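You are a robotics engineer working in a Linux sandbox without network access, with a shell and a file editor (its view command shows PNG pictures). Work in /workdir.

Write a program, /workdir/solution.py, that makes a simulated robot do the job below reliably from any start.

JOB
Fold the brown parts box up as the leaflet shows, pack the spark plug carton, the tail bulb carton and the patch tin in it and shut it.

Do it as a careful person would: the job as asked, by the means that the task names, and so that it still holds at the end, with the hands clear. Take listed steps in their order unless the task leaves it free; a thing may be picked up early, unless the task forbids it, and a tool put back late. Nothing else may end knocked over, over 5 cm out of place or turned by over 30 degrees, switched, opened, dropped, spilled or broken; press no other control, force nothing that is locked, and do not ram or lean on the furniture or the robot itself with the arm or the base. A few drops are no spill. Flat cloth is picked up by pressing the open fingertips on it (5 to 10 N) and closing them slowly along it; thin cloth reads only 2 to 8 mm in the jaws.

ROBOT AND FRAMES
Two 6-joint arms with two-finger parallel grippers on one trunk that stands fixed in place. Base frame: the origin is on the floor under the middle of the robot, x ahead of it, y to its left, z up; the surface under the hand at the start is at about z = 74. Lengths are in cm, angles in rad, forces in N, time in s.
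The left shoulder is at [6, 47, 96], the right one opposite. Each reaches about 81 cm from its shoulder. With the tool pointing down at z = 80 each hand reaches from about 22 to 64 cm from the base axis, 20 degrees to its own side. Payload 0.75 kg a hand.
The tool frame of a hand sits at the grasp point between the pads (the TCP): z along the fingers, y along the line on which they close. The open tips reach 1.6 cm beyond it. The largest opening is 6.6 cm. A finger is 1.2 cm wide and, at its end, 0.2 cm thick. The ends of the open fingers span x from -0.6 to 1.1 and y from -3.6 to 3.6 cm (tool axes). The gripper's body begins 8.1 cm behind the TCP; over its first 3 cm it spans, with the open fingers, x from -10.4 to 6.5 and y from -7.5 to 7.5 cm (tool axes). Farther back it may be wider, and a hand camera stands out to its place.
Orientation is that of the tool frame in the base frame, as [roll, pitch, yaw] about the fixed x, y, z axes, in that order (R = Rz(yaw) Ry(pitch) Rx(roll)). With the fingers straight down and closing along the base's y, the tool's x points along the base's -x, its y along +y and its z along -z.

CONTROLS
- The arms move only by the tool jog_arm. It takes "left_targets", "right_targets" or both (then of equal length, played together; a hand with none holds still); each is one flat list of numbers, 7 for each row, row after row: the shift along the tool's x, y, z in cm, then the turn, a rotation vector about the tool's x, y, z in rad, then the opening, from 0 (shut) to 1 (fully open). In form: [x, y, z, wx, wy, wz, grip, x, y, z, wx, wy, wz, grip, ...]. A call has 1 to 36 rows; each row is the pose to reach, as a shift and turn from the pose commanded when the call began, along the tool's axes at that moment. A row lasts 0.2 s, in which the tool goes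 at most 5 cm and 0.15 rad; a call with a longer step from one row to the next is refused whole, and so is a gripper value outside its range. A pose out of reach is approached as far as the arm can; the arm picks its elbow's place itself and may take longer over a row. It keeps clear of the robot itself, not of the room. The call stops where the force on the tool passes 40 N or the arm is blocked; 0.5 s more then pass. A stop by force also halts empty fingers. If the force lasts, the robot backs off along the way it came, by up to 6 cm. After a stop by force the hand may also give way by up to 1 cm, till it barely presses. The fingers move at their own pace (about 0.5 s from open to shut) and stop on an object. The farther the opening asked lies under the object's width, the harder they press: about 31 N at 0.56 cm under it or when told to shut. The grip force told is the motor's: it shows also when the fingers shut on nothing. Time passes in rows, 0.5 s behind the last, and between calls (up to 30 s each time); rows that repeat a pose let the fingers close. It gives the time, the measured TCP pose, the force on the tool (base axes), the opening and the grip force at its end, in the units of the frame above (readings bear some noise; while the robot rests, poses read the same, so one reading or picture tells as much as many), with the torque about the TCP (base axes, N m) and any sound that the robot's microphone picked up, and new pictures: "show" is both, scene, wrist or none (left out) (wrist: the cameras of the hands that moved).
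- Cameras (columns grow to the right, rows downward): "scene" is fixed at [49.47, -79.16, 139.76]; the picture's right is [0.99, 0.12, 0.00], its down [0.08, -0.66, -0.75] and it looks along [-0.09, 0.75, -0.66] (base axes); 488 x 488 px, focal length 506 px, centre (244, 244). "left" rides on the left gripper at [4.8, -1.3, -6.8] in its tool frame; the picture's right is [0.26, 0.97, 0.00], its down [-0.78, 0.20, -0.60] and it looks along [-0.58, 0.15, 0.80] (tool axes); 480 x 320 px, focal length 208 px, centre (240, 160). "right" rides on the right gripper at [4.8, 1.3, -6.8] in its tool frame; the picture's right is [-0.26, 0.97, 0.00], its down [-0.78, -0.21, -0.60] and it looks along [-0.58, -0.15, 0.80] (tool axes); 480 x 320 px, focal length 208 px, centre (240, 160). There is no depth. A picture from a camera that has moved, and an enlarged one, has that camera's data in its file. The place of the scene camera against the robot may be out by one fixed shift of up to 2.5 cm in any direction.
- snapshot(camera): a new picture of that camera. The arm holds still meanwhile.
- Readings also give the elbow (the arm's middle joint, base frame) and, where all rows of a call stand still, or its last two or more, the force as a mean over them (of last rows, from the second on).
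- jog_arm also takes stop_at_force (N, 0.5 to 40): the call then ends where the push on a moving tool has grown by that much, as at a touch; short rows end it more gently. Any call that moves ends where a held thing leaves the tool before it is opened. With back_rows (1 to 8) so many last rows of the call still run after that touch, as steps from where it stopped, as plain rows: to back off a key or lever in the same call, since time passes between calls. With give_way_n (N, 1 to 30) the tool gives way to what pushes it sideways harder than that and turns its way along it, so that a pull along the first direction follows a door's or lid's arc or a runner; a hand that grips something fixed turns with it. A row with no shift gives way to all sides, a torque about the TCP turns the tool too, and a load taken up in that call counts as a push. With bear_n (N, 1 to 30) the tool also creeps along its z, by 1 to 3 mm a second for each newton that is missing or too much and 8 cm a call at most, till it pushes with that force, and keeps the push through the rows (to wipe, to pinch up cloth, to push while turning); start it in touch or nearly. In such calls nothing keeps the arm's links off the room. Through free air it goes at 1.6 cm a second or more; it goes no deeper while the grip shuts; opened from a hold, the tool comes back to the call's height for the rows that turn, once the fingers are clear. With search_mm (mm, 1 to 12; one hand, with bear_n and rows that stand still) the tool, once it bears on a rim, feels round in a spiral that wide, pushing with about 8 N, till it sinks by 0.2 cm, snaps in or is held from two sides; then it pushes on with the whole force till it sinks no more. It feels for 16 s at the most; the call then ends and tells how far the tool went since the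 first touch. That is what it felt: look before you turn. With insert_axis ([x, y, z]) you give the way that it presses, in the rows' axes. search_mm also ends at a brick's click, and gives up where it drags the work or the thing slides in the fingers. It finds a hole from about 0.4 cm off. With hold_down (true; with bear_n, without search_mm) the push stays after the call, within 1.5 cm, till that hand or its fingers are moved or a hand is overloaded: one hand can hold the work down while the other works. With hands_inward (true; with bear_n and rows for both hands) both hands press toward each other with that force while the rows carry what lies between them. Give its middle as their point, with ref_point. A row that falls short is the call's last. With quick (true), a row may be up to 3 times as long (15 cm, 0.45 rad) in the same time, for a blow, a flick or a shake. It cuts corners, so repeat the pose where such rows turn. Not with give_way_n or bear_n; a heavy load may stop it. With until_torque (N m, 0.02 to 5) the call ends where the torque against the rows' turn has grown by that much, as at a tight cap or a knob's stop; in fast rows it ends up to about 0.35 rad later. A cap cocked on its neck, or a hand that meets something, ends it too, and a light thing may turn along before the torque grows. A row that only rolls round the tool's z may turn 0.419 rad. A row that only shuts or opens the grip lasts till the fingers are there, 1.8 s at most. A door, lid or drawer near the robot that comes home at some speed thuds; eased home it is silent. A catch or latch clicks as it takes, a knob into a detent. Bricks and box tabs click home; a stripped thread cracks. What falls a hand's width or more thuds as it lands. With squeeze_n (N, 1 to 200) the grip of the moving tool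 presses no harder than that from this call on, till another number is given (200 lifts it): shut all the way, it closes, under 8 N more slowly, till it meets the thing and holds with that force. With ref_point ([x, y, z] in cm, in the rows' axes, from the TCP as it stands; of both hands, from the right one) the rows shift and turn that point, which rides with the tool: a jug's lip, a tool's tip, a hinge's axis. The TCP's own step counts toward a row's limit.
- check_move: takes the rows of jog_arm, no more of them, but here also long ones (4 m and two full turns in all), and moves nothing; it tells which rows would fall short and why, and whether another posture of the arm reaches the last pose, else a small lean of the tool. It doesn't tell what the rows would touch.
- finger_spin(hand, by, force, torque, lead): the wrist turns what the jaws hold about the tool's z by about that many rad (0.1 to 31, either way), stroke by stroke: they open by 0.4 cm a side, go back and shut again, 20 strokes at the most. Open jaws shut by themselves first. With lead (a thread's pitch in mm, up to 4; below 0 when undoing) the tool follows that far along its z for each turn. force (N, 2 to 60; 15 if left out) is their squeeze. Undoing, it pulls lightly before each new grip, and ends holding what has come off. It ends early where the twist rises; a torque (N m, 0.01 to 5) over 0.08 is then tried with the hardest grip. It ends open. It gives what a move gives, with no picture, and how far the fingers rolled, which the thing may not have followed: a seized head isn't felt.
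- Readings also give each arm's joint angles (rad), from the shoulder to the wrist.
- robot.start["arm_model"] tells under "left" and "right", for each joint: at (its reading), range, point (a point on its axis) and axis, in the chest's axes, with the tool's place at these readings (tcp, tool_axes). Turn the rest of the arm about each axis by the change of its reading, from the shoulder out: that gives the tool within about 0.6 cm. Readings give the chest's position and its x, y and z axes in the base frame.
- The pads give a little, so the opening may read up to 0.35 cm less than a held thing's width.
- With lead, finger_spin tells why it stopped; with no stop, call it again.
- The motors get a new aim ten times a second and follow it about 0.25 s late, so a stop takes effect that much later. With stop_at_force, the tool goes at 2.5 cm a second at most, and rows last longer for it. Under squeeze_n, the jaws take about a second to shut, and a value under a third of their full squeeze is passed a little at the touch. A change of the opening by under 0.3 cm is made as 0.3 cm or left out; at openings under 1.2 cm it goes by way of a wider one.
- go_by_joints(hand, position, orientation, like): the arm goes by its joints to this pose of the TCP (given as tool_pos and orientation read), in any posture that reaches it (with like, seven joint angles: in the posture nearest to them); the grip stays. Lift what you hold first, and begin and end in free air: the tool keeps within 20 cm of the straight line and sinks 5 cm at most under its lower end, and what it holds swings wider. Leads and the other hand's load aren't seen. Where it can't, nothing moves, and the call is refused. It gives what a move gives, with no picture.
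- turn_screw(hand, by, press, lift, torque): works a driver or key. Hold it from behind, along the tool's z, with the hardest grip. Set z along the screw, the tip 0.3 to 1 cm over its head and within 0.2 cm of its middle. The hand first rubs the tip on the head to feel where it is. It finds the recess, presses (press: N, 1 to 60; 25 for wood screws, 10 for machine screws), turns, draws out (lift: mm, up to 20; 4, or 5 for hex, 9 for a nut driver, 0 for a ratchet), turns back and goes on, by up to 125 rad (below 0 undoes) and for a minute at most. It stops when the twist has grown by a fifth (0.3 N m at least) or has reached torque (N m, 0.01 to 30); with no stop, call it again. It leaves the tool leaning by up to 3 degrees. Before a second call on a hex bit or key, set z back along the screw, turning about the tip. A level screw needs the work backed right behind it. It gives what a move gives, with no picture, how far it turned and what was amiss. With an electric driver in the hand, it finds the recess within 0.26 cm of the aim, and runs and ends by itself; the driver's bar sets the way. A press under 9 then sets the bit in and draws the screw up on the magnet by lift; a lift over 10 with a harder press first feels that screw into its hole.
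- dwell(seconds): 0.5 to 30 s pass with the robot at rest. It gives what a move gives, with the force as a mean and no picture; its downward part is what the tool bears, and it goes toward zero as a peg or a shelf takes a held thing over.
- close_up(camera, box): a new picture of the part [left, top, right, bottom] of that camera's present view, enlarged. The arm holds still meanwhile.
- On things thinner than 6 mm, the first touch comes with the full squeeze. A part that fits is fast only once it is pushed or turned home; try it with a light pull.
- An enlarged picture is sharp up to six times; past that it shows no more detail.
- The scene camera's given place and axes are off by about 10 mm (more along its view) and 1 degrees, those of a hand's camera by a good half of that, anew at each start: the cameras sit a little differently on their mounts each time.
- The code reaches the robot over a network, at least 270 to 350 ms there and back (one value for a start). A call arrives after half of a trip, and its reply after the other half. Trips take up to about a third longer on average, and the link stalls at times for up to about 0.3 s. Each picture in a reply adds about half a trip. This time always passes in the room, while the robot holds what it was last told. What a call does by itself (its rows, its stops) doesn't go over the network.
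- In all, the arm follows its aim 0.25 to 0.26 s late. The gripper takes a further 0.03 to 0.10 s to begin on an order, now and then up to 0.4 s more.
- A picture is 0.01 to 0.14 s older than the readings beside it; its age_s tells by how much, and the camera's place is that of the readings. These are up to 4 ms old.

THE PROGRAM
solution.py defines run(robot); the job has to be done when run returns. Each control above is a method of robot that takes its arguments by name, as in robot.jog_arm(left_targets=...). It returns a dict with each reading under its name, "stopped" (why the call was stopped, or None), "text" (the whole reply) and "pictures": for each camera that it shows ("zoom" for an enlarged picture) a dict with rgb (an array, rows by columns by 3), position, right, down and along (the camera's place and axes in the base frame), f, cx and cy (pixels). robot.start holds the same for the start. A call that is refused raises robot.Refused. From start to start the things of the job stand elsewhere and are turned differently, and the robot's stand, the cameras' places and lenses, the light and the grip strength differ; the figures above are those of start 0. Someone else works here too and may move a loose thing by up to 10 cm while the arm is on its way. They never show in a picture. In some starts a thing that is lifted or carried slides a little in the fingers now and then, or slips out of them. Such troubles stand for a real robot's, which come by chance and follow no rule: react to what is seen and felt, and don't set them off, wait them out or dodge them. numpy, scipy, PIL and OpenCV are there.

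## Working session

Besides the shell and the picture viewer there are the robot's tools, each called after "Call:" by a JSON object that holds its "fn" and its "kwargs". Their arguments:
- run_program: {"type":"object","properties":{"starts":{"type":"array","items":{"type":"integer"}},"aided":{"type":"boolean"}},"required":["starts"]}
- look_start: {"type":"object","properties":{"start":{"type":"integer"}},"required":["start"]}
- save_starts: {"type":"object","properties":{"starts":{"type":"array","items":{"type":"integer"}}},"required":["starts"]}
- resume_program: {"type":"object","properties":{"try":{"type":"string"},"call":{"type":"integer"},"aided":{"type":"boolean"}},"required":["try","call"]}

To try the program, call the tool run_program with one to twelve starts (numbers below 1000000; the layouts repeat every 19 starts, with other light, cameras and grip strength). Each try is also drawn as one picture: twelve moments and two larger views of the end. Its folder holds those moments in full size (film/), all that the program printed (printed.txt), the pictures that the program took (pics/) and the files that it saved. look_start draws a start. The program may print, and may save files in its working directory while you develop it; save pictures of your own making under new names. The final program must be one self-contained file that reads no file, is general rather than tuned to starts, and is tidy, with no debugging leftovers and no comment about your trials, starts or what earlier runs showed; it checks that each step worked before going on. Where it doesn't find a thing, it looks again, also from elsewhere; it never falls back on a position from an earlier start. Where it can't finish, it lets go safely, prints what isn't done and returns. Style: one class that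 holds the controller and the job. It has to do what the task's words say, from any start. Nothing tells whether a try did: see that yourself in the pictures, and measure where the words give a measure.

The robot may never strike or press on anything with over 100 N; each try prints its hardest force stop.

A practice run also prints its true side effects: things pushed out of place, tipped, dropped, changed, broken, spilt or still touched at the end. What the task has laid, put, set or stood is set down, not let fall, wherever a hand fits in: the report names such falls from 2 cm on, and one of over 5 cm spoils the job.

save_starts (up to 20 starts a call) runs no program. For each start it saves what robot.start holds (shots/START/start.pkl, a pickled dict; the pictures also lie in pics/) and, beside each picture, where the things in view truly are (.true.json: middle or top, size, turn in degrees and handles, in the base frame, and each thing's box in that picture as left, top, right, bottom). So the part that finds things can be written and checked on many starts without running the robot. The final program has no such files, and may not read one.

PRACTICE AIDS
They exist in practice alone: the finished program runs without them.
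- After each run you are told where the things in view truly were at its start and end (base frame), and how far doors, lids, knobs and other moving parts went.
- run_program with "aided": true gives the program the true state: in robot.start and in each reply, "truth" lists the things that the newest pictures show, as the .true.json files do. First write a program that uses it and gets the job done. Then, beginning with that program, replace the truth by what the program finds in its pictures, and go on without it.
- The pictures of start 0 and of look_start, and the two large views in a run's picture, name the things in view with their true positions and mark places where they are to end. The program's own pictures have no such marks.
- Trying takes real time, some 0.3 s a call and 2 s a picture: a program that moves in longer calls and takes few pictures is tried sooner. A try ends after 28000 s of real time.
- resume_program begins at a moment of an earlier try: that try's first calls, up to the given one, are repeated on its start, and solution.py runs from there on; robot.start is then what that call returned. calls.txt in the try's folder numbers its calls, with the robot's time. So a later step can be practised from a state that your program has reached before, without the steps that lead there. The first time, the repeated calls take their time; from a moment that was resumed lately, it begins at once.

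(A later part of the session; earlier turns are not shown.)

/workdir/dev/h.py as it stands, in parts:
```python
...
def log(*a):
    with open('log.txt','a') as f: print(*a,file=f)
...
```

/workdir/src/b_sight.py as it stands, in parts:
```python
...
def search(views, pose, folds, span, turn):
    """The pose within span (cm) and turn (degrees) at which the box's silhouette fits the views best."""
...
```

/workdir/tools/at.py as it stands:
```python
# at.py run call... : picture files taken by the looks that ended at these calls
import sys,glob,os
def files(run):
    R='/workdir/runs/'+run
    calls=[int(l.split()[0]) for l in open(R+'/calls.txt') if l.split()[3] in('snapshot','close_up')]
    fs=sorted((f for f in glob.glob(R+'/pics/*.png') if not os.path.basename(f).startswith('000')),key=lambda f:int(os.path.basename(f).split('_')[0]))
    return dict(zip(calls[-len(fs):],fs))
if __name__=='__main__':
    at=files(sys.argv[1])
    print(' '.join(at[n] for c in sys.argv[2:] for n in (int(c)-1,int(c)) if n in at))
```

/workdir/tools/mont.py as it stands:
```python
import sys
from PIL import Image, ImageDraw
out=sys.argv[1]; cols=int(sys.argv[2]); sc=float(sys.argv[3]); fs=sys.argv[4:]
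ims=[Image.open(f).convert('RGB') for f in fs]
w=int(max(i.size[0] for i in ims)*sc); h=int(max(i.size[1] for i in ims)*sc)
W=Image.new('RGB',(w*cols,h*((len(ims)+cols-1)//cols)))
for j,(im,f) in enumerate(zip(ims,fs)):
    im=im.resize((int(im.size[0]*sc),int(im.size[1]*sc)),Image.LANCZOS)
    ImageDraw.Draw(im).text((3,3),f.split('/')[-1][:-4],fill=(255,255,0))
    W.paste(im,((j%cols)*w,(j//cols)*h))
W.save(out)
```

```bash
cd /workdir; cat > tools/fr.sh <<'E'
#!/bin/bash
awk '/== +fold_front/,/== +fold_lid_flaps/' runs/$1/log.txt | grep -E "heard|-1.56 +8.86|-3.7 +3.8|-2.5 +0.9 |-0.33 +0.85 +0\. |-0.33 +0.9 |WITHDRAW|force on|look \(\)" | sed -E 's/^ *([0-9]+) +[lr] \[ *([-0-9.]+) +([-0-9.]+)[^]]*\] in \[ *([-0-9.]+) +([-0-9.]+) *\].* w ([0-9.]+).*front=([0-9]+)\?? (top=([0-9]+)\??)? ?(inner=([0-9]+))?.* ns=([0-9]+).* fs=([0-9]+).*/\1:(\4,\5)w\6 \7|\9|\11;/; s/ +/ /g; s/NOTE heard://; s/look \(\).*/L/; s/WITHDRAW.*/W/; s/STOPPED stopped in (row [0-9]+ \([a-z]*).*/STOP \1/' | tr '\n' ' ' | cut -c1-${2:-700}; echo
E
cat > tools/fr.py <<'E'
import re,sys
for r in sys.argv[2:]:
    on=False; o=[]
    for l in open(f'/workdir/runs/{r}/log.txt'):
        if '==' in l: on='fold_front' in l
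        if not on or not re.match(r'\s*\d+ ',l): continue
        n=l.split()[0]; g=lambda k:(re.search(r' '+k+r'=(?:-?\d+/)?(-?\d+)',l) or [0,'0'])[1]
        st=f"{g('front')}|{g('top')}|{g('inner')} s{g('ns')},{g('fs')}"
        m=re.match(r'\s*\d+\s+[lr] \[\s*(\S+)\s+(\S+)\s+(\S+).*?\] in \[\s*(\S+)\s+([-\d.]+).* w (\S+)',l)
        if m and (m[1],m[2]) in (('-1.56','8.86'),('-1.5','8.3'),('-3.7','3.8'),('-2.5','0.9'),('-0.33','0.9')): o.append(f"{n}({float(m[4]):.1f},{float(m[5]):.1f}) {st}")
        elif 'heard' in l: o.append(n+' CLICK')
        elif 'force on' in l: o.append(n+' STOP'+l.split('(')[1][0])
        elif 'WITHDRAW' in l: o.append('W')
        elif 'done' in l: o.append('done '+st)
    print(r,'; '.join(o[:int(sys.argv[1])]))
E
python3 tools/fr.py 7 081_start{0,1,2,11,12,16,4,5,9,13,14,15}; for s in 0 1 2 11 12 16 4 5 9 13 14 15; do grep "done fold_ears" runs/081_start$s/log.txt | sed -E "s/.*ears/$s/; s/ box.*//"; done | tr '\n' ';'
```

```text
081_start0 377(-1.4,8.8) 90|20|3 s85,84; 378(-3.8,5.2) 91|53|47 s85,85; 381(-2.8,1.2) 88|89|66 s89,89; 387 CLICK; 388(-0.8,1.0) 90|79|101 s89,89; done 0|0|0 s0,0
081_start1 394(-1.4,8.8) 90|9|17 s83,86; 395(-3.9,4.5) 91|60|48 s86,86; 398(-2.7,1.1) 88|88|68 s89,89; 407(-0.9,1.1) 90|76|104 s89,89; 420 CLICK; done 0|0|0 s0,0
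081_start2 391(-1.3,8.8) 90|20|3 s86,85; 392(-3.9,4.2) 90|65|50 s86,86; 397(-2.6,1.0) 89|91|66 s89,89; 406(-0.6,0.7) 90|79|102 s89,89; 408 CLICK; done 0|0|0 s0,0
081_start11 315(-1.2,8.8) 86|20|9 s87,86; 316(-3.9,4.2) 90|93|17 s90,90; 319(-2.8,1.4) 90|98|54 s90,90; 325 CLICK; 326(-0.7,1.2) 90|80|100 s89,89; done 0|0|0 s0,0
081_start12 361(-1.1,8.8) 89|6|22 s87,86; 362(-3.8,4.4) 90|69|40 s88,87; 365(-3.0,1.6) 90|98|51 s90,90; 371 CLICK; 372(-0.9,1.3) 90|80|101 s89,89; done 0|0|0 s0,0
081_start16 364(-1.1,8.7) 90|22|5 s78,86; 365(-3.6,4.7) 91|21|86 s81,85; 369(-2.5,0.8) 54|16|51 s78,85; 378(-1.2,2.0) 76|6|24 s78,85; W; 426(-1.5,8.4) 72|19|50 s78,85; 427(-4.0,5.0) 91|18|84 s80,84
081_start4 408(-1.2,8.8) 87|19|8 s85,83; 409(-4.0,4.4) 91|54|59 s85,85; 412(-2.9,1.5) 89|55|97 s86,86; 422(-0.6,1.1) 90|60|119 s88,88; 461(-1.3,8.0) 52|34|70 s85,83; 462(-3.8,3.8) 85|38|87 s85,85; 465(-2.5,0.9) 89|43|110 s87,87
081_start5 442(-1.3,8.7) 90|5|21 s87,83; 443(-3.8,4.3) 91|54|58 s87,85; 446(-2.8,1.0) 88|64|91 s87,87; 456(-0.7,0.7) 90|64|115 s88,88; 494(-1.4,7.9) 52|38|69 s87,83; 495(-3.6,3.8) 83|44|82 s87,87; 498(-2.3,0.6) 88|47|106 s89,89
081_start9 329(-1.2,8.8) 89|21|4 s85,83; 330(-4.0,4.7) 91|53|54 s85,85; 335(-2.4,0.8) 88|64|94 s87,87; 344(-0.7,0.6) 90|61|119 s88,88; 397(-1.3,8.0) 52|35|70 s85,83; 398(-3.5,3.8) 86|40|84 s85,85; 401(-2.3,0.8) 89|46|108 s86,86
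081_start13 486(-1.2,8.6) 89|21|7 s85,84; 487(-3.8,4.6) 91|49|57 s85,85; 490(-3.0,1.0) 88|58|86 s86,86; 500(-0.6,0.5) 90|60|120 s88,88; 538(-1.4,8.1) 52|33|71 s85,84; 539(-3.6,3.9) 85|37|85 s85,85; 542(-2.4,0.8) 89|42|111 s87,87
081_start14 370(-1.3,8.7) 90|13|16 s85,84; 371(-3.9,4.8) 91|44|62 s85,84; 374(-2.8,1.0) 88|53|97 s86,86; 383(-0.8,0.8) 90|60|120 s88,88; 434(-1.3,8.3) 54|33|69 s85,84; 435(-3.5,4.0) 87|38|84 s85,84; 438(-2.7,1.2) 89|44|107 s86,86
081_start15 372(-1.1,9.1) 88|22|4 s79,87; 373(-3.8,4.8) 91|31|75 s82,87; 377(-3.2,1.1) 89|32|106 s85,86; 392(-1.4,0.7) 90|28|129 s88,88; 434(-1.2,8.1) 52|17|78 s79,87; 435(-4.1,5.0) 91|13|89 s82,87; 438(-2.6,1.0) 88|23|118 s88,88
0 ns=85 nfe=88 nbe=88 fs=84 ffe=87 fbe=88;1 ns=83 nfe=88 nbe=87 fs=87 ffe=87 fbe=88;2 ns=86 nfe=88 nbe=88 fs=85 ffe=88 fbe=87;11 ns=87 nfe=88 nbe=88 fs=86 ffe=87 fbe=87;12 ns=87 nfe=88 nbe=88 fs=86 ffe=88 fbe=88;16 ns=78 nfe=88 nbe=88 fs=87 ffe=88 fbe=87;4 ns=85 nfe=89 nbe=88 fs=83 ffe=87 fbe=88;5 ns=87 nfe=88 nbe=88 fs=83 ffe=88 fbe=87;9 ns=85 nfe=88 nbe=88 fs=83 ffe=88 fbe=87;13 ns=85 nfe=88 nbe=89 fs=84 ffe=88 fbe=88;14 ns=85 nfe=89 nbe=88 fs=84 ffe=87 fbe=88;15 ns=79 nfe=88 nbe=88 fs=87 ffe=88 fbe=87;
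```

```bash
cd /workdir; for s in 0 1 2 12 11 16; do awk '/== +shut/,/END/' runs/081_start$s/log.txt | grep "look ('lid" | sed -n 2,4p | sed -E "s/pose \[[^]]*\] //; s/ (front|top|inner|fs|nfe|nbe|ffe|fbe|nw|fw|ns)=[-0-9?\/]+//g; s/  +/ /g" | cut -c1-150; done; python3 tools/mont.py /tmp/a.png 2 1.0 $(python3 tools/at.py 081_start12 $(awk '/== +shut/,/END/' runs/081_start12/log.txt | grep "look ('lid" | sed -n 2p | awk '{print $1}'))
```

```text
725 look ('lid',) moved 0.2 err [-0.04 -0.25 -0.35] share 0.99 [77, 54, 50, 83] back=74/90 lid=108/92 flap=52/88
735 look ('lid',) moved 0.2 err [-0.06 -0.25 -0.31] share 1.00 [87, 61, 61, 120] back=73/90 lid=108/92 flap=52/88
746 look ('lid',) moved 0.1 err [-0.06 -0.27 -0.33] share 1.00 [74, 54, 54, 109] back=74/90 lid=107/92 flap=52/88
793 look ('lid',) moved 0.2 err [0.06 0.77 1.12] share 1.00 [88, 18, 66, 74] back=88/90 lid=112/91 flap=90/89
805 look ('lid',) moved 0.1 err [0.04 0.77 1.1 ] share 1.01 [95, 25, 72, 80] back=88/90 lid=112/91 flap=90/89
815 look ('lid',) moved 0.1 err [0.03 0.78 1.12] share 0.99 [84, 15, 61, 68] back=88/90 lid=112/91 flap=90/89
708 look ('lid',) moved 0.2 err [-0.23 0.13 -0.17] share 1.00 [153, 28, 31, 122] back=91/90 lid=108/91 flap=90/89
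719 look ('lid',) moved 0.2 err [-0.19 0.13 -0.17] share 1.00 [156, 30, 29, 156] back=91/90 lid=110/91 flap=90/89
730 look ('lid',) moved 0.2 err [-0.22 0.13 -0.2 ] share 1.00 [152, 29, 26, 152] back=91/90 lid=111/91 flap=90/89
642 look ('lid',) moved 0.4 err [ 0.02 -0.08 -0.45] share 1.00 [117, 111, 111, 110] back=90/90 lid=110/91 flap=90/89
652 look ('lid',) moved 0.2 err [ 0.02 -0.11 -0.4 ] share 1.00 [119, 115, 115, 115] back=90/90 lid=111/91 flap=90/89
663 look ('lid',) moved 0.2 err [ 0.03 -0.1 -0.41] share 1.00 [140, 122, 118, 120] back=90/90 lid=112/91 flap=90/89
625 look ('lid',) moved 0.4 err [-0.86 -0.46 -0.79] share 0.99 [91, 37, 63, 91] back=83/90 lid=104/91 flap=52/89
635 look ('lid',) moved 0.4 err [-0.92 -0.45 -0.77] share 0.97 [91, 28, 105, 91] back=66/90 lid=111/91 flap=52/89
647 look ('lid',) moved 0.3 err [-0.87 -0.43 -0.81] share 0.96 [93, 19, 104, 92] back=67/90 lid=111/91 flap=52/89
748 look ('lid',) moved 0.3 err [0.22 0.22 0.67] share 1.00 [58, -17, 54, 61] back=84/90 lid=108/91 flap=52/90
760 look ('lid',) moved 0.2 err [0.24 0.21 0.62] share 1.00 [59, -17, 51, 61] back=84/90 lid=108/91 flap=52/90
770 look ('lid',) moved 0.2 err [0.19 0.25 0.67] share 0.99 [63, -11, 60, 66] back=83/90 lid=108/91 flap=52/90
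```

View /tmp/a.png

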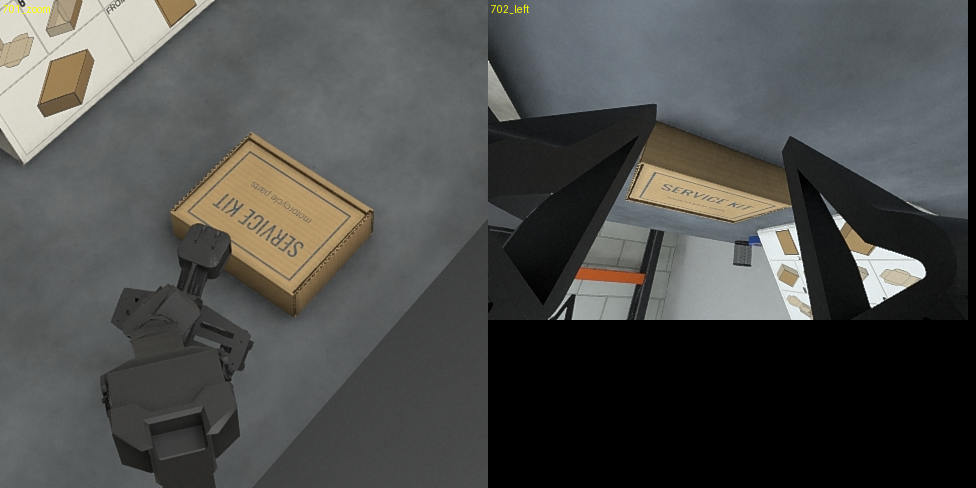

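```bash
cd /workdir; wc -l src/*.py; cat src/h_job.py
```

```text
  210 src/a_head.py
  220 src/b_sight.py
  187 src/c_motion.py
   68 src/d_vision.py
  104 src/e_setup.py
  164 src/f_look.py
  167 src/g_hand.py
  356 src/h_job.py
 1476 total
    # ------------------------------------------------------------------------------------ folding the tray

    def fold_sides(self):
        for hand, sign, pose, tilt in (("near", 1, vec(45, 7, 180), 15), ("far", -1, vec(38.5, 11, 180), 5)):
            plane = self.crease_plane(self.front_arm, f"{hand} side", (SIDE * sign, -3), 90 - 90 * sign, 90, tilt, WALL)
            splayed = [{f"{hand} {end} ear": angle for end in ("front", "back")} for angle in (0, -10, -22)]
            self.crease(plane, pose, 82, 146, splayed)

    def fold_ear(self, arm, hand, end):
        """Turns an ear in about its upright crease, beyond square. Tells whether it stayed in the fingers."""
        name, across, along = f"{hand} {end} ear", (1 if hand == "near" else -1), (1 if end == "back" else -1)
        lean = 3 / np.tan(rad(self.folds[f"{hand} side"]))

        def outward(angle):
            return vec(-across * np.sin(rad(angle)), along * np.cos(rad(angle)), 0)

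        sense = np.sign(self.box_rot() @ outward(80) @ (self.from_box(9 * across, 7 * along, 0) - arm.shoulder))

        def way(angle, width=0, up=3.2, aside=0):
            rot = tool_rot(self.pose[2] + bearing(sense * outward(max(angle, -15))))
            return self.way(arm, vec(across * (SIDE + .1 + aside), along * 7.3, up) + 3.6 * outward(angle), rot, width)

        self.travel(arm, way(self.folds[name], OPEN, 8, lean), 8)
        if self.look(arm, name) > 4:
            raise Miss("the box has moved")
        start = self.folds[name]
        self.move(arm, way(start, 3.5, 7, lean), rest=2)
        self.settle(arm)
        self.move(arm, way(start, 3.5, 3, lean))
        self.move(arm, way(start, 0, 3, lean), rest=2, squeeze_n=12)
        if not self.pinching(arm):
            self.let_go(arm, 3.5, 6)
            return False
        self.move(arm, *(way(angle) for angle in np.linspace(start + 15, 152, 10)), turn=.14, rest=2)
        self.call("dwell", seconds=4)
        held = self.pinching(arm)
        self.move(arm, *(way(angle) for angle in np.linspace(137, 95, 4)), turn=.14)
        self.move(arm, way(95, 3), way(95, 3), way(95, 3, 9))
        self.folds[name] = 88 if held else 45
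        return held

    def fold_ears(self):
        for arm, end, held in ((self.front_arm, "front", 20), (self.lid_arm, "back", -15)):
            holder = self.other(arm)
            self.drag(MIDDLE_STATION)
            self.hold(holder, 0, held, self.leaning(holder, [self.from_box(0, held, 0)]), toe=HEEL)
            for hand in ("near", "far"):
                if (hand, end) not in self.done and not any(self.fold_ear(arm, hand, end) for _ in range(4)):
                    raise Miss(f"the {hand} {end} ear slips")
                self.done.add((hand, end))
            self.lift_off(holder)
        self.park(self.lid_arm)

    def raise_front(self, plane):
        """Gets a fingertip under the lifted edge of the front and pushes the whole front upright once."""
        arc = [(*polar(9.2, angle) + (0, .15), -45, 3.5) for angle in (*range(10, 91, 10), 97, 97, 97, 80, 65, 50, 38)]
        self.work(plane, OUTER, (12.5, 2, -45, 3.5))
        self.settle(plane.arm)
        self.work(plane, OUTER, (11.8, .5, -42, 3.5), (9.7, .5, -42, 3.5), step=.7)
        self.work(plane, OUTER, *arc, (13, 4, -48, 3.5), step=1.2)

    def toes(self, plane, *pairs, **options):
        """Leads the inner and the outer toe through pairs of places."""
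        self.work(plane, INNER, *((*inner, bearing(vec(*outer) - inner), norm(vec(*outer) - inner))
                                  for inner, outer in pairs), **options)

    def roll_over(self, plane):
        """Stands the front wall up with the outer finger while the inner one folds the inner wall over the ears."""
        if self.folds["top"] + self.folds["inner"] < 60:
            arc = [(polar(9, angle), polar(9, angle) + (3.7, -4.1)) for angle in (37, 50, 60, 70, 80, 90, 100)]
        else:
            arc = [((6, 8.9), (10.1, 4)), ((2.9, 8.9), (7, 4)), ((-.1, 8), (4, 3.1)), ((-1.5, 8.3), (2.6, 3.4))]
        self.toes(plane, arc[0])
        self.settle(plane.arm)
        self.toes(plane, *arc[1:], step=1)
        self.toes(plane, ((-2.85, 8.1), (.6, 4.1)), ((-3.7, 6.75), (.5, 3.6)), ((-3.9, 5.45), (.5, 3.3)),
                  ((-3.7, 3.8), (.5, 2.8)), step=.7, turn=.07)
        self.lift_off(self.lid_arm, 10)
        self.park(self.lid_arm)
        self.toes(plane, ((-4.1, 2.7), (.4, 2.3)), ((-3.5, 1.6), (.4, 1.5)), ((-2.5, .9), (.4, .9)), step=.7, turn=.07)

    def press_wall(self, clicks):
        """Presses the free hand on the inner edge of the doubled wall's top until so many clicks have been heard."""
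        arm, rot = self.lid_arm, tool_rot(self.pose[2] - 90, 8, -35)
        aside = self.way(arm, (9, 6, 11), rot, OPEN, toe=HEEL)
        self.travel(arm, aside)
        self.look(arm, guesses=[{"front": 90, "top": 70, "inner": 110}])
        for y in (-6.65, -6.3, -7):
            if self.clicks < clicks:
                self.hold(arm, 8, y, rot, 26, HEEL, RIM_HEIGHT)
                self.lift_off(arm, 3)
        self.move(arm, aside)
        self.park(arm)

    def seat_tabs(self, plane):
        """Pinches the doubled wall and rocks it until both tabs click into the floor. Tells whether they have."""
        clicks = self.clicks + 2
        self.work(plane, MIDDLE, (-.7, .8, 0, 2), rest=3, squeeze_n=200)
        self.work(plane, MIDDLE, (-.33, .85, 0, 1, 0, 0, 0), rest=3)
        for rock in range(5, 11):
            if self.clicks < clicks and (rock < 8 or self.opening(plane.arm) > 1.05):
                for roll, press in ((-rock, 0), (rock, 8)):
                    self.work(plane, MIDDLE, (-.33, .85, roll, 1, press, 0, 0), rest=2)
        self.work(plane, MIDDLE, (-.33, .9, 0, 1, 0, 0, 0))
        if self.clicks < clicks:
            self.work(plane, MIDDLE, (-.33, .85, 0, 1, 4, 0, 0), squeeze_n=10)
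            self.press_wall(clicks)
        if self.clicks >= clicks:
            self.let_go(plane.arm, 3, 8)
            return True
        self.toes(plane, ((-2.5, .9), (.4, .9)), ((-4.3, 2), (.8, 2)), ((-5, 6), (1.5, 5)), ((-3, 12), (3.5, 11)), step=1)
        return False

    def fold_front(self):
        """Stands the front wall up, rolls the inner wall over the ears and locks its tabs in the floor."""
        arm, holder = self.arms
        edge = self.crease_plane(arm, "inner", (0, -13.3), -90, 180, 8, 5.05)
        plane = self.crease_plane(arm, "front", (-.4, -FRONT), -90, 180, 2)
        guesses = [{}] + [{"front": front, "top": top, "inner": inner}
                          for front, top, inner in ((90, 88, 92), (55, 55, 35), (45, 35, 65), (85, 75, 45))]
        self.look(arm, guesses=guesses)
        for _ in range(5):
            if self.folds["front"] < 25:
                self.crease(edge, MIDDLE_STATION, 11, 50, top=40, squeeze=4)
            self.drag(MIDDLE_STATION)
            self.travel(arm, self.in_plane(plane, OUTER, 13, 8, -25, 5), 12 if self.folds["front"] > 25 else 8)
            self.hold(holder, 0, 1, tool_rot(self.pose[2] + 180, 5, 30), 12)
            if self.folds["front"] < 25:
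                self.raise_front(plane)
            self.look(arm, "front")
            if self.folds["front"] < 25:
                self.withdraw()
                continue
            self.roll_over(plane)
            clicked = self.seat_tabs(plane)
            self.look(arm, guesses=guesses[1:])
            if clicked and self.folds["front"] > 80:
                self.folds.update(front=90, top=90, inner=90)
                self.locked = True
                return
        raise Miss("the front wall does not lock")

    def fold_lid_flaps(self):
        arm = self.lid_arm
        for name, sign, tilt in (("near wing", 1, 4), ("far wing", -1, -4)):
            self.crease(self.crease_plane(arm, name, (9.2 * sign, 21.5), 90 - 90 * sign, -90, tilt, 4.27), LID_STATION, 91, 160)
        self.crease(self.crease_plane(arm, "flap", (0, 27.05), 90, 180, 3, 4.4), LID_STATION, 44, 92)

    def behind_lid(self, plane, back, lid, out=.35, press=0, push=0):
        """The way that sets the shut fingers against the lid's outside, nearer to its crease as it comes over."""
        along = np.interp(back + lid, (90, 112), (12.5, 4))
        return self.in_plane(plane, MIDDLE, *on_lid(back, lid, along, out=out), -45, 0, press, push)

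    def lift_lid(self, plane):
        """Lifts the lid by its flap, so that a finger finds room under it afterwards."""
        arm, (back, lid, flap) = plane.arm, (self.folds[name] for name in ("back", "lid", "flap"))

        def row(back, flap, down=2.9, width=0):
            return *on_lid(back, lid, LID, flap, down), back + lid + flap - 90, width

        self.travel(arm, self.in_plane(plane, MIDDLE, *row(back, flap, 6.5, 3)))
        self.settle(arm)
        self.work(plane, MIDDLE, row(back, flap, 2.9, 3), step=1)
        self.work(plane, MIDDLE, row(back, flap), rest=2, squeeze_n=20)
        if self.pinching(arm):
            self.work(plane, MIDDLE, *(row(angle, np.interp(angle, (0, 30), (flap, 40))) for angle in (10, 20, 30, 45, 62)),
                      step=1.5, rest=3)
            self.work(plane, MIDDLE, row(45, 45), row(30, flap), step=1.5)
        self.let_go(arm, 3, 5)

    def raise_back(self):
        """Bends the back wall upright once, so that it stays part of the way up."""
        holder, arm = self.arms
        plane = self.crease_plane(arm, "lid", (0, 0), 90, 180, 3)
        self.drag(SHUT_STATION)
        self.hold(holder, 1.2, -4.3, tool_rot(self.pose[2] + 180, 8, -8), 13)
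        for _ in range(6):
            if self.look(holder, "back") > 3:
                raise Miss("the box has moved")
            back, lid = self.folds["back"], self.folds["lid"]
            if back > 26:
                self.lift_off(holder, 9)
                return
            if back + lid < 10:
                self.lift_lid(plane)
                continue
            edge = on_lid(back, lid)
            self.travel(arm, self.in_plane(plane, MIDDLE, edge[0] + 8, edge[1] + 2, -40, 0))
            self.work(plane, MIDDLE, (edge[0] + 4, edge[1] - 2.2, -45, 0), (*on_lid(back, lid, 12.5, out=1.6), -45, 0), step=1.5)
            self.move(arm, *(self.behind_lid(plane, angle, 0) for angle in np.linspace(back + 5, 90, 9)), step=1.5, rest=4)
            self.move(arm, *(self.behind_lid(plane, angle, 0) for angle in (80, 70, 60, 50, 40, 30)),
                      self.in_plane(plane, MIDDLE, 31, 8, -45, 0), step=1.5)
            self.folds.update(back=34, lid=2)
        raise Miss("the back wall does not come up")

    # ----------------------------------------------------------------------------------------------- packing

    def in_slot(self, name):
        """Whether a thing lies in its place in the box."""
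        place = self.places[name]
        return (place is not None and norm(self.to_box(vec(*place[:2], TABLE))[:2] - (THINGS[name].slot, SLOT_Y)) < 1.5
                and abs(wrapped(place[2] - self.pose[2] - 90, 180)) < 20)

    def pack(self):
        self.locate(*THINGS)
        for name in sorted(THINGS, key=lambda name: self.places[name][1]):
            for _ in range(5):
                if name in self.done:
                    break
                self.locate(name)
                self.drag(MIDDLE_STATION + (0, 4 * np.sign(self.places[name][1]), 0))
                goals = [(*self.from_box(THINGS[name].slot, SLOT_Y, 0)[:2], BOARD, self.pose[2] + 90)]
                plan = self.plan_carry(name, goals, 0)
                if plan is None:
                    self.put_aside(name)
                elif self.carry(name, goals, into_box=True):
                    seen = self.spot(name, self.hand_view(plan.arm), BOARD)
                    self.places[name] = self.places[name] if seen is None else seen
                    if self.in_slot(name):
                        self.done.add(name)
            if name not in self.done:
                raise Miss(f"the {name} could not be packed")

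    # ---------------------------------------------------------------------------------------------- shutting

    def lower_lid(self, plane):
        """Brings the back wall upright and the lid more than half way down, and keeps it there."""
        arm, holder = plane.arm, self.front_arm
        self.hold(holder, 0, -7.3, tool_rot(self.pose[2] + 90, 45), 12, HEEL, RIM_HEIGHT, 6)
        back, lid = self.folds["back"], self.folds["lid"]
        low = np.clip(lid + 20, 54, 62)
        if lid < 15:
            ways = [self.behind_lid(plane, back, lid, 2.5),
                    *(self.behind_lid(plane, angle, lid) for angle in np.linspace(back + 5, 90, 6)),
                    *(self.behind_lid(plane, 90, angle, .3, *polar(3, 90 - angle)) for angle in np.linspace(lid + 8, low, 7))]
        else:
            ways = [self.in_plane(plane, MIDDLE, *row) for row in (
                (*on_lid(back, 0, -.8, out=2), -45, 0),
                *((*on_lid(angle, 0, -.8, out=.35), -45, 0, 0, push) for angle, push in zip(np.linspace(back, 90, 4), range(4))),
                (*on_lid(90, lid / 2, 0, out=.35), -45, 0, 1, 3),
                *((*on_lid(90, angle, along, out=.3), -45, 0, *polar(3, 90 - angle))
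                  for angle, along in zip(np.linspace(lid + 5, low, 4), (1, 2, 3, 4))))]
        self.travel(arm, ways[0]._replace(pos=ways[0].pos + 10 * self.box_rot()[:, 1] + 2 * UP))
        self.move(arm, ways[0])
        self.settle(arm)
        self.move(arm, *ways[1:], step=1.2, rest=3)
        self.move(holder, Way(force=np.zeros(3)), *(self.way(holder, (0, y, z), holder.aim.rot, toe=HEEL)
                                                     for y, z in ((-11, 9), (-14, 14))))
        self.folds.update(back=90, lid=low)

    def back_box(self, plane):
        """Takes the hand off the lid and plants its fingers on the table behind the box."""
        self.work(plane, MIDDLE, (5, 12, -45, 0), (12, 8, -12, 0), (12, 1, -12, 0))
        self.settle(plane.arm)
        self.work(plane, MIDDLE, (8.9, .8, -12, 0), step=1)
        self.settle(plane.arm)
        self.work(plane, MIDDLE, (8.9, .2, -12, 0), (8.9, .2, -12, 0, 15), step=.5, rest=2)

    def tuck(self, plane):
        """Takes the lid over with a fingertip on its flap, which leads the flap in behind the front wall.
        The other fingertip then presses the lid down."""
        arm = self.front_arm
        front = self.crease_plane(arm, "flap", (0, 0), -90, 180)

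        def on_flap(lid, flap, out=.2):
            return on_lid(90, lid, LID, flap, 2.65, out) * (-1, 1)

        def lead(path, push):
            for lid, flap, more in path:
                self.work(front, OUTER, (*on_flap(lid, flap), -40, 4.2, 1, push + more), step=.5)
                push = np.clip(push + more + 1.5 * (self.toe_at(front, OUTER) - on_flap(lid, flap))[0], 0, 7)
            return push

        self.work(front, OUTER, (13, 17, -40, 4.2))
        self.look(arm, "lid")
        lid, flap = self.folds["lid"] + self.folds["back"] - 90, self.folds["flap"]
        self.work(front, OUTER, (*on_flap(lid, flap, 3), -40, 4.2))
        self.settle(arm)
        self.work(front, OUTER, (*on_flap(lid + 2, flap + 12), -40, 4.2, .5), step=.7, rest=2)
        self.back_box(plane)
        push = lead([(max(60, lid + 2), max(71, flap + 14), 1), (max(63, lid + 3), max(82, flap + 18), .5)], 0)
        if self.look(arm, guesses=[{"back": 90, "lid": max(63, lid + 3), "flap": 82}, *SPRUNG]) < 1.5 and self.folds["back"] > 80:
            push = lead([(66, 90, .6), (67.3, 99, .6), (68.8, 107, .5), (70.5, 111, .3)], push)
            self.work(front, OUTER, (5.75, 7, -22, 4.26, 1, push), (6, 6.45, -20, 4.37, 1, .8 * push), (7.3, 6.3, -12, 5, 1),
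                      (8.3, 6.3, 0, 5.3, 1), (8.3, 6.3, 9, 5.35, 2), step=.5, turn=.06, rest=3)
        self.move(plane.arm, Way(force=np.zeros(3)))
        self.work(plane, MIDDLE, (12, 2, -12, 0), (20, 12, -12, 0))
        self.work(front, OUTER, (9, 9, -10, 5), (12, 15, -25, 5))

    def press_lid(self):
        """Presses the lid's front edge down level with the rim."""
        arm = self.front_arm
        front = self.crease_plane(arm, "lid", (0, 0), -90, 180)
        self.travel(arm, self.in_plane(front, MIDDLE, 5, 10.5, -10, 0))
        self.settle(arm)
        self.work(front, MIDDLE, (5, 7, -10, 0, 1), (5, RIM_HEIGHT + .2, -10, 0, 2), step=.5, rest=3)
        self.work(front, MIDDLE, (5, 8, -10, 0), (9, 14, -10, OPEN))

    def is_shut(self):
        """Looks along the lid from behind, where a gap shows best."""
        arm = self.lid_arm
        self.park(self.front_arm)
        self.travel(arm, self.way(arm, (7, 20, 8), tool_rot(self.pose[2] - 105, 25), OPEN))
        self.look(arm, "lid", [{"back": 90, "flap": 90}, *SPRUNG])
        self.park(arm)
        return abs(self.folds["back"] - 90) < 6 and abs(self.folds["back"] + self.folds["lid"] - 181) < 4

    def shut(self):
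        plane = self.crease_plane(self.lid_arm, "lid", (0, 0), 90, 180, 3)
        guesses = [{}, *SPRUNG, *({"back": 88, "lid": lid, "flap": 90} for lid in (80, 92))]
        for _ in range(10):
            self.look(self.front_arm, guesses=guesses)
            if self.folds["lid"] > 68 and self.is_shut():
                return
            if self.folds["lid"] > 68:
                self.press_lid()
                continue
            if self.folds["back"] + self.folds["lid"] < 105:
                self.drag(SHUT_STATION)
            if self.folds["back"] < 20:
                self.raise_back()
            self.lower_lid(plane)
            self.tuck(plane)
        raise Miss("the lid does not stay shut")

    # --------------------------------------------------------------------------------------------- the job

    def attempt(self, step):
        """Does a step, beginning it anew after a mishap. Returns what is still amiss, if anything."""
        for again in range(4):
            try:
                if again:
                    with suppress(Miss):
                        self.look()
                return step()
            except (Miss, self.robot.Refused) as mishap:
                trouble = str(mishap)
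                self.withdraw()
        return trouble

    def run(self):
        steps = {"finding the box": self.calibrate, "clearing room": self.clear_table, "the sides": self.fold_sides,
                 "the ears": self.fold_ears, "the front wall": self.fold_front, "the lid's flaps": self.fold_lid_flaps,
                 "the back wall": self.raise_back, "packing": self.pack, "shutting": self.shut}
        for index, step in enumerate(steps.values()):
            trouble = self.attempt(step)
            if trouble:
                print(f"Stopped because {trouble}. Not done: {', '.join(list(steps)[index:])}.")
                return
        for arm in self.arms:
            self.park(arm, 12)
        print("The box is folded, packed and shut.")


def run(robot):
    BoxJob(robot).run()
```

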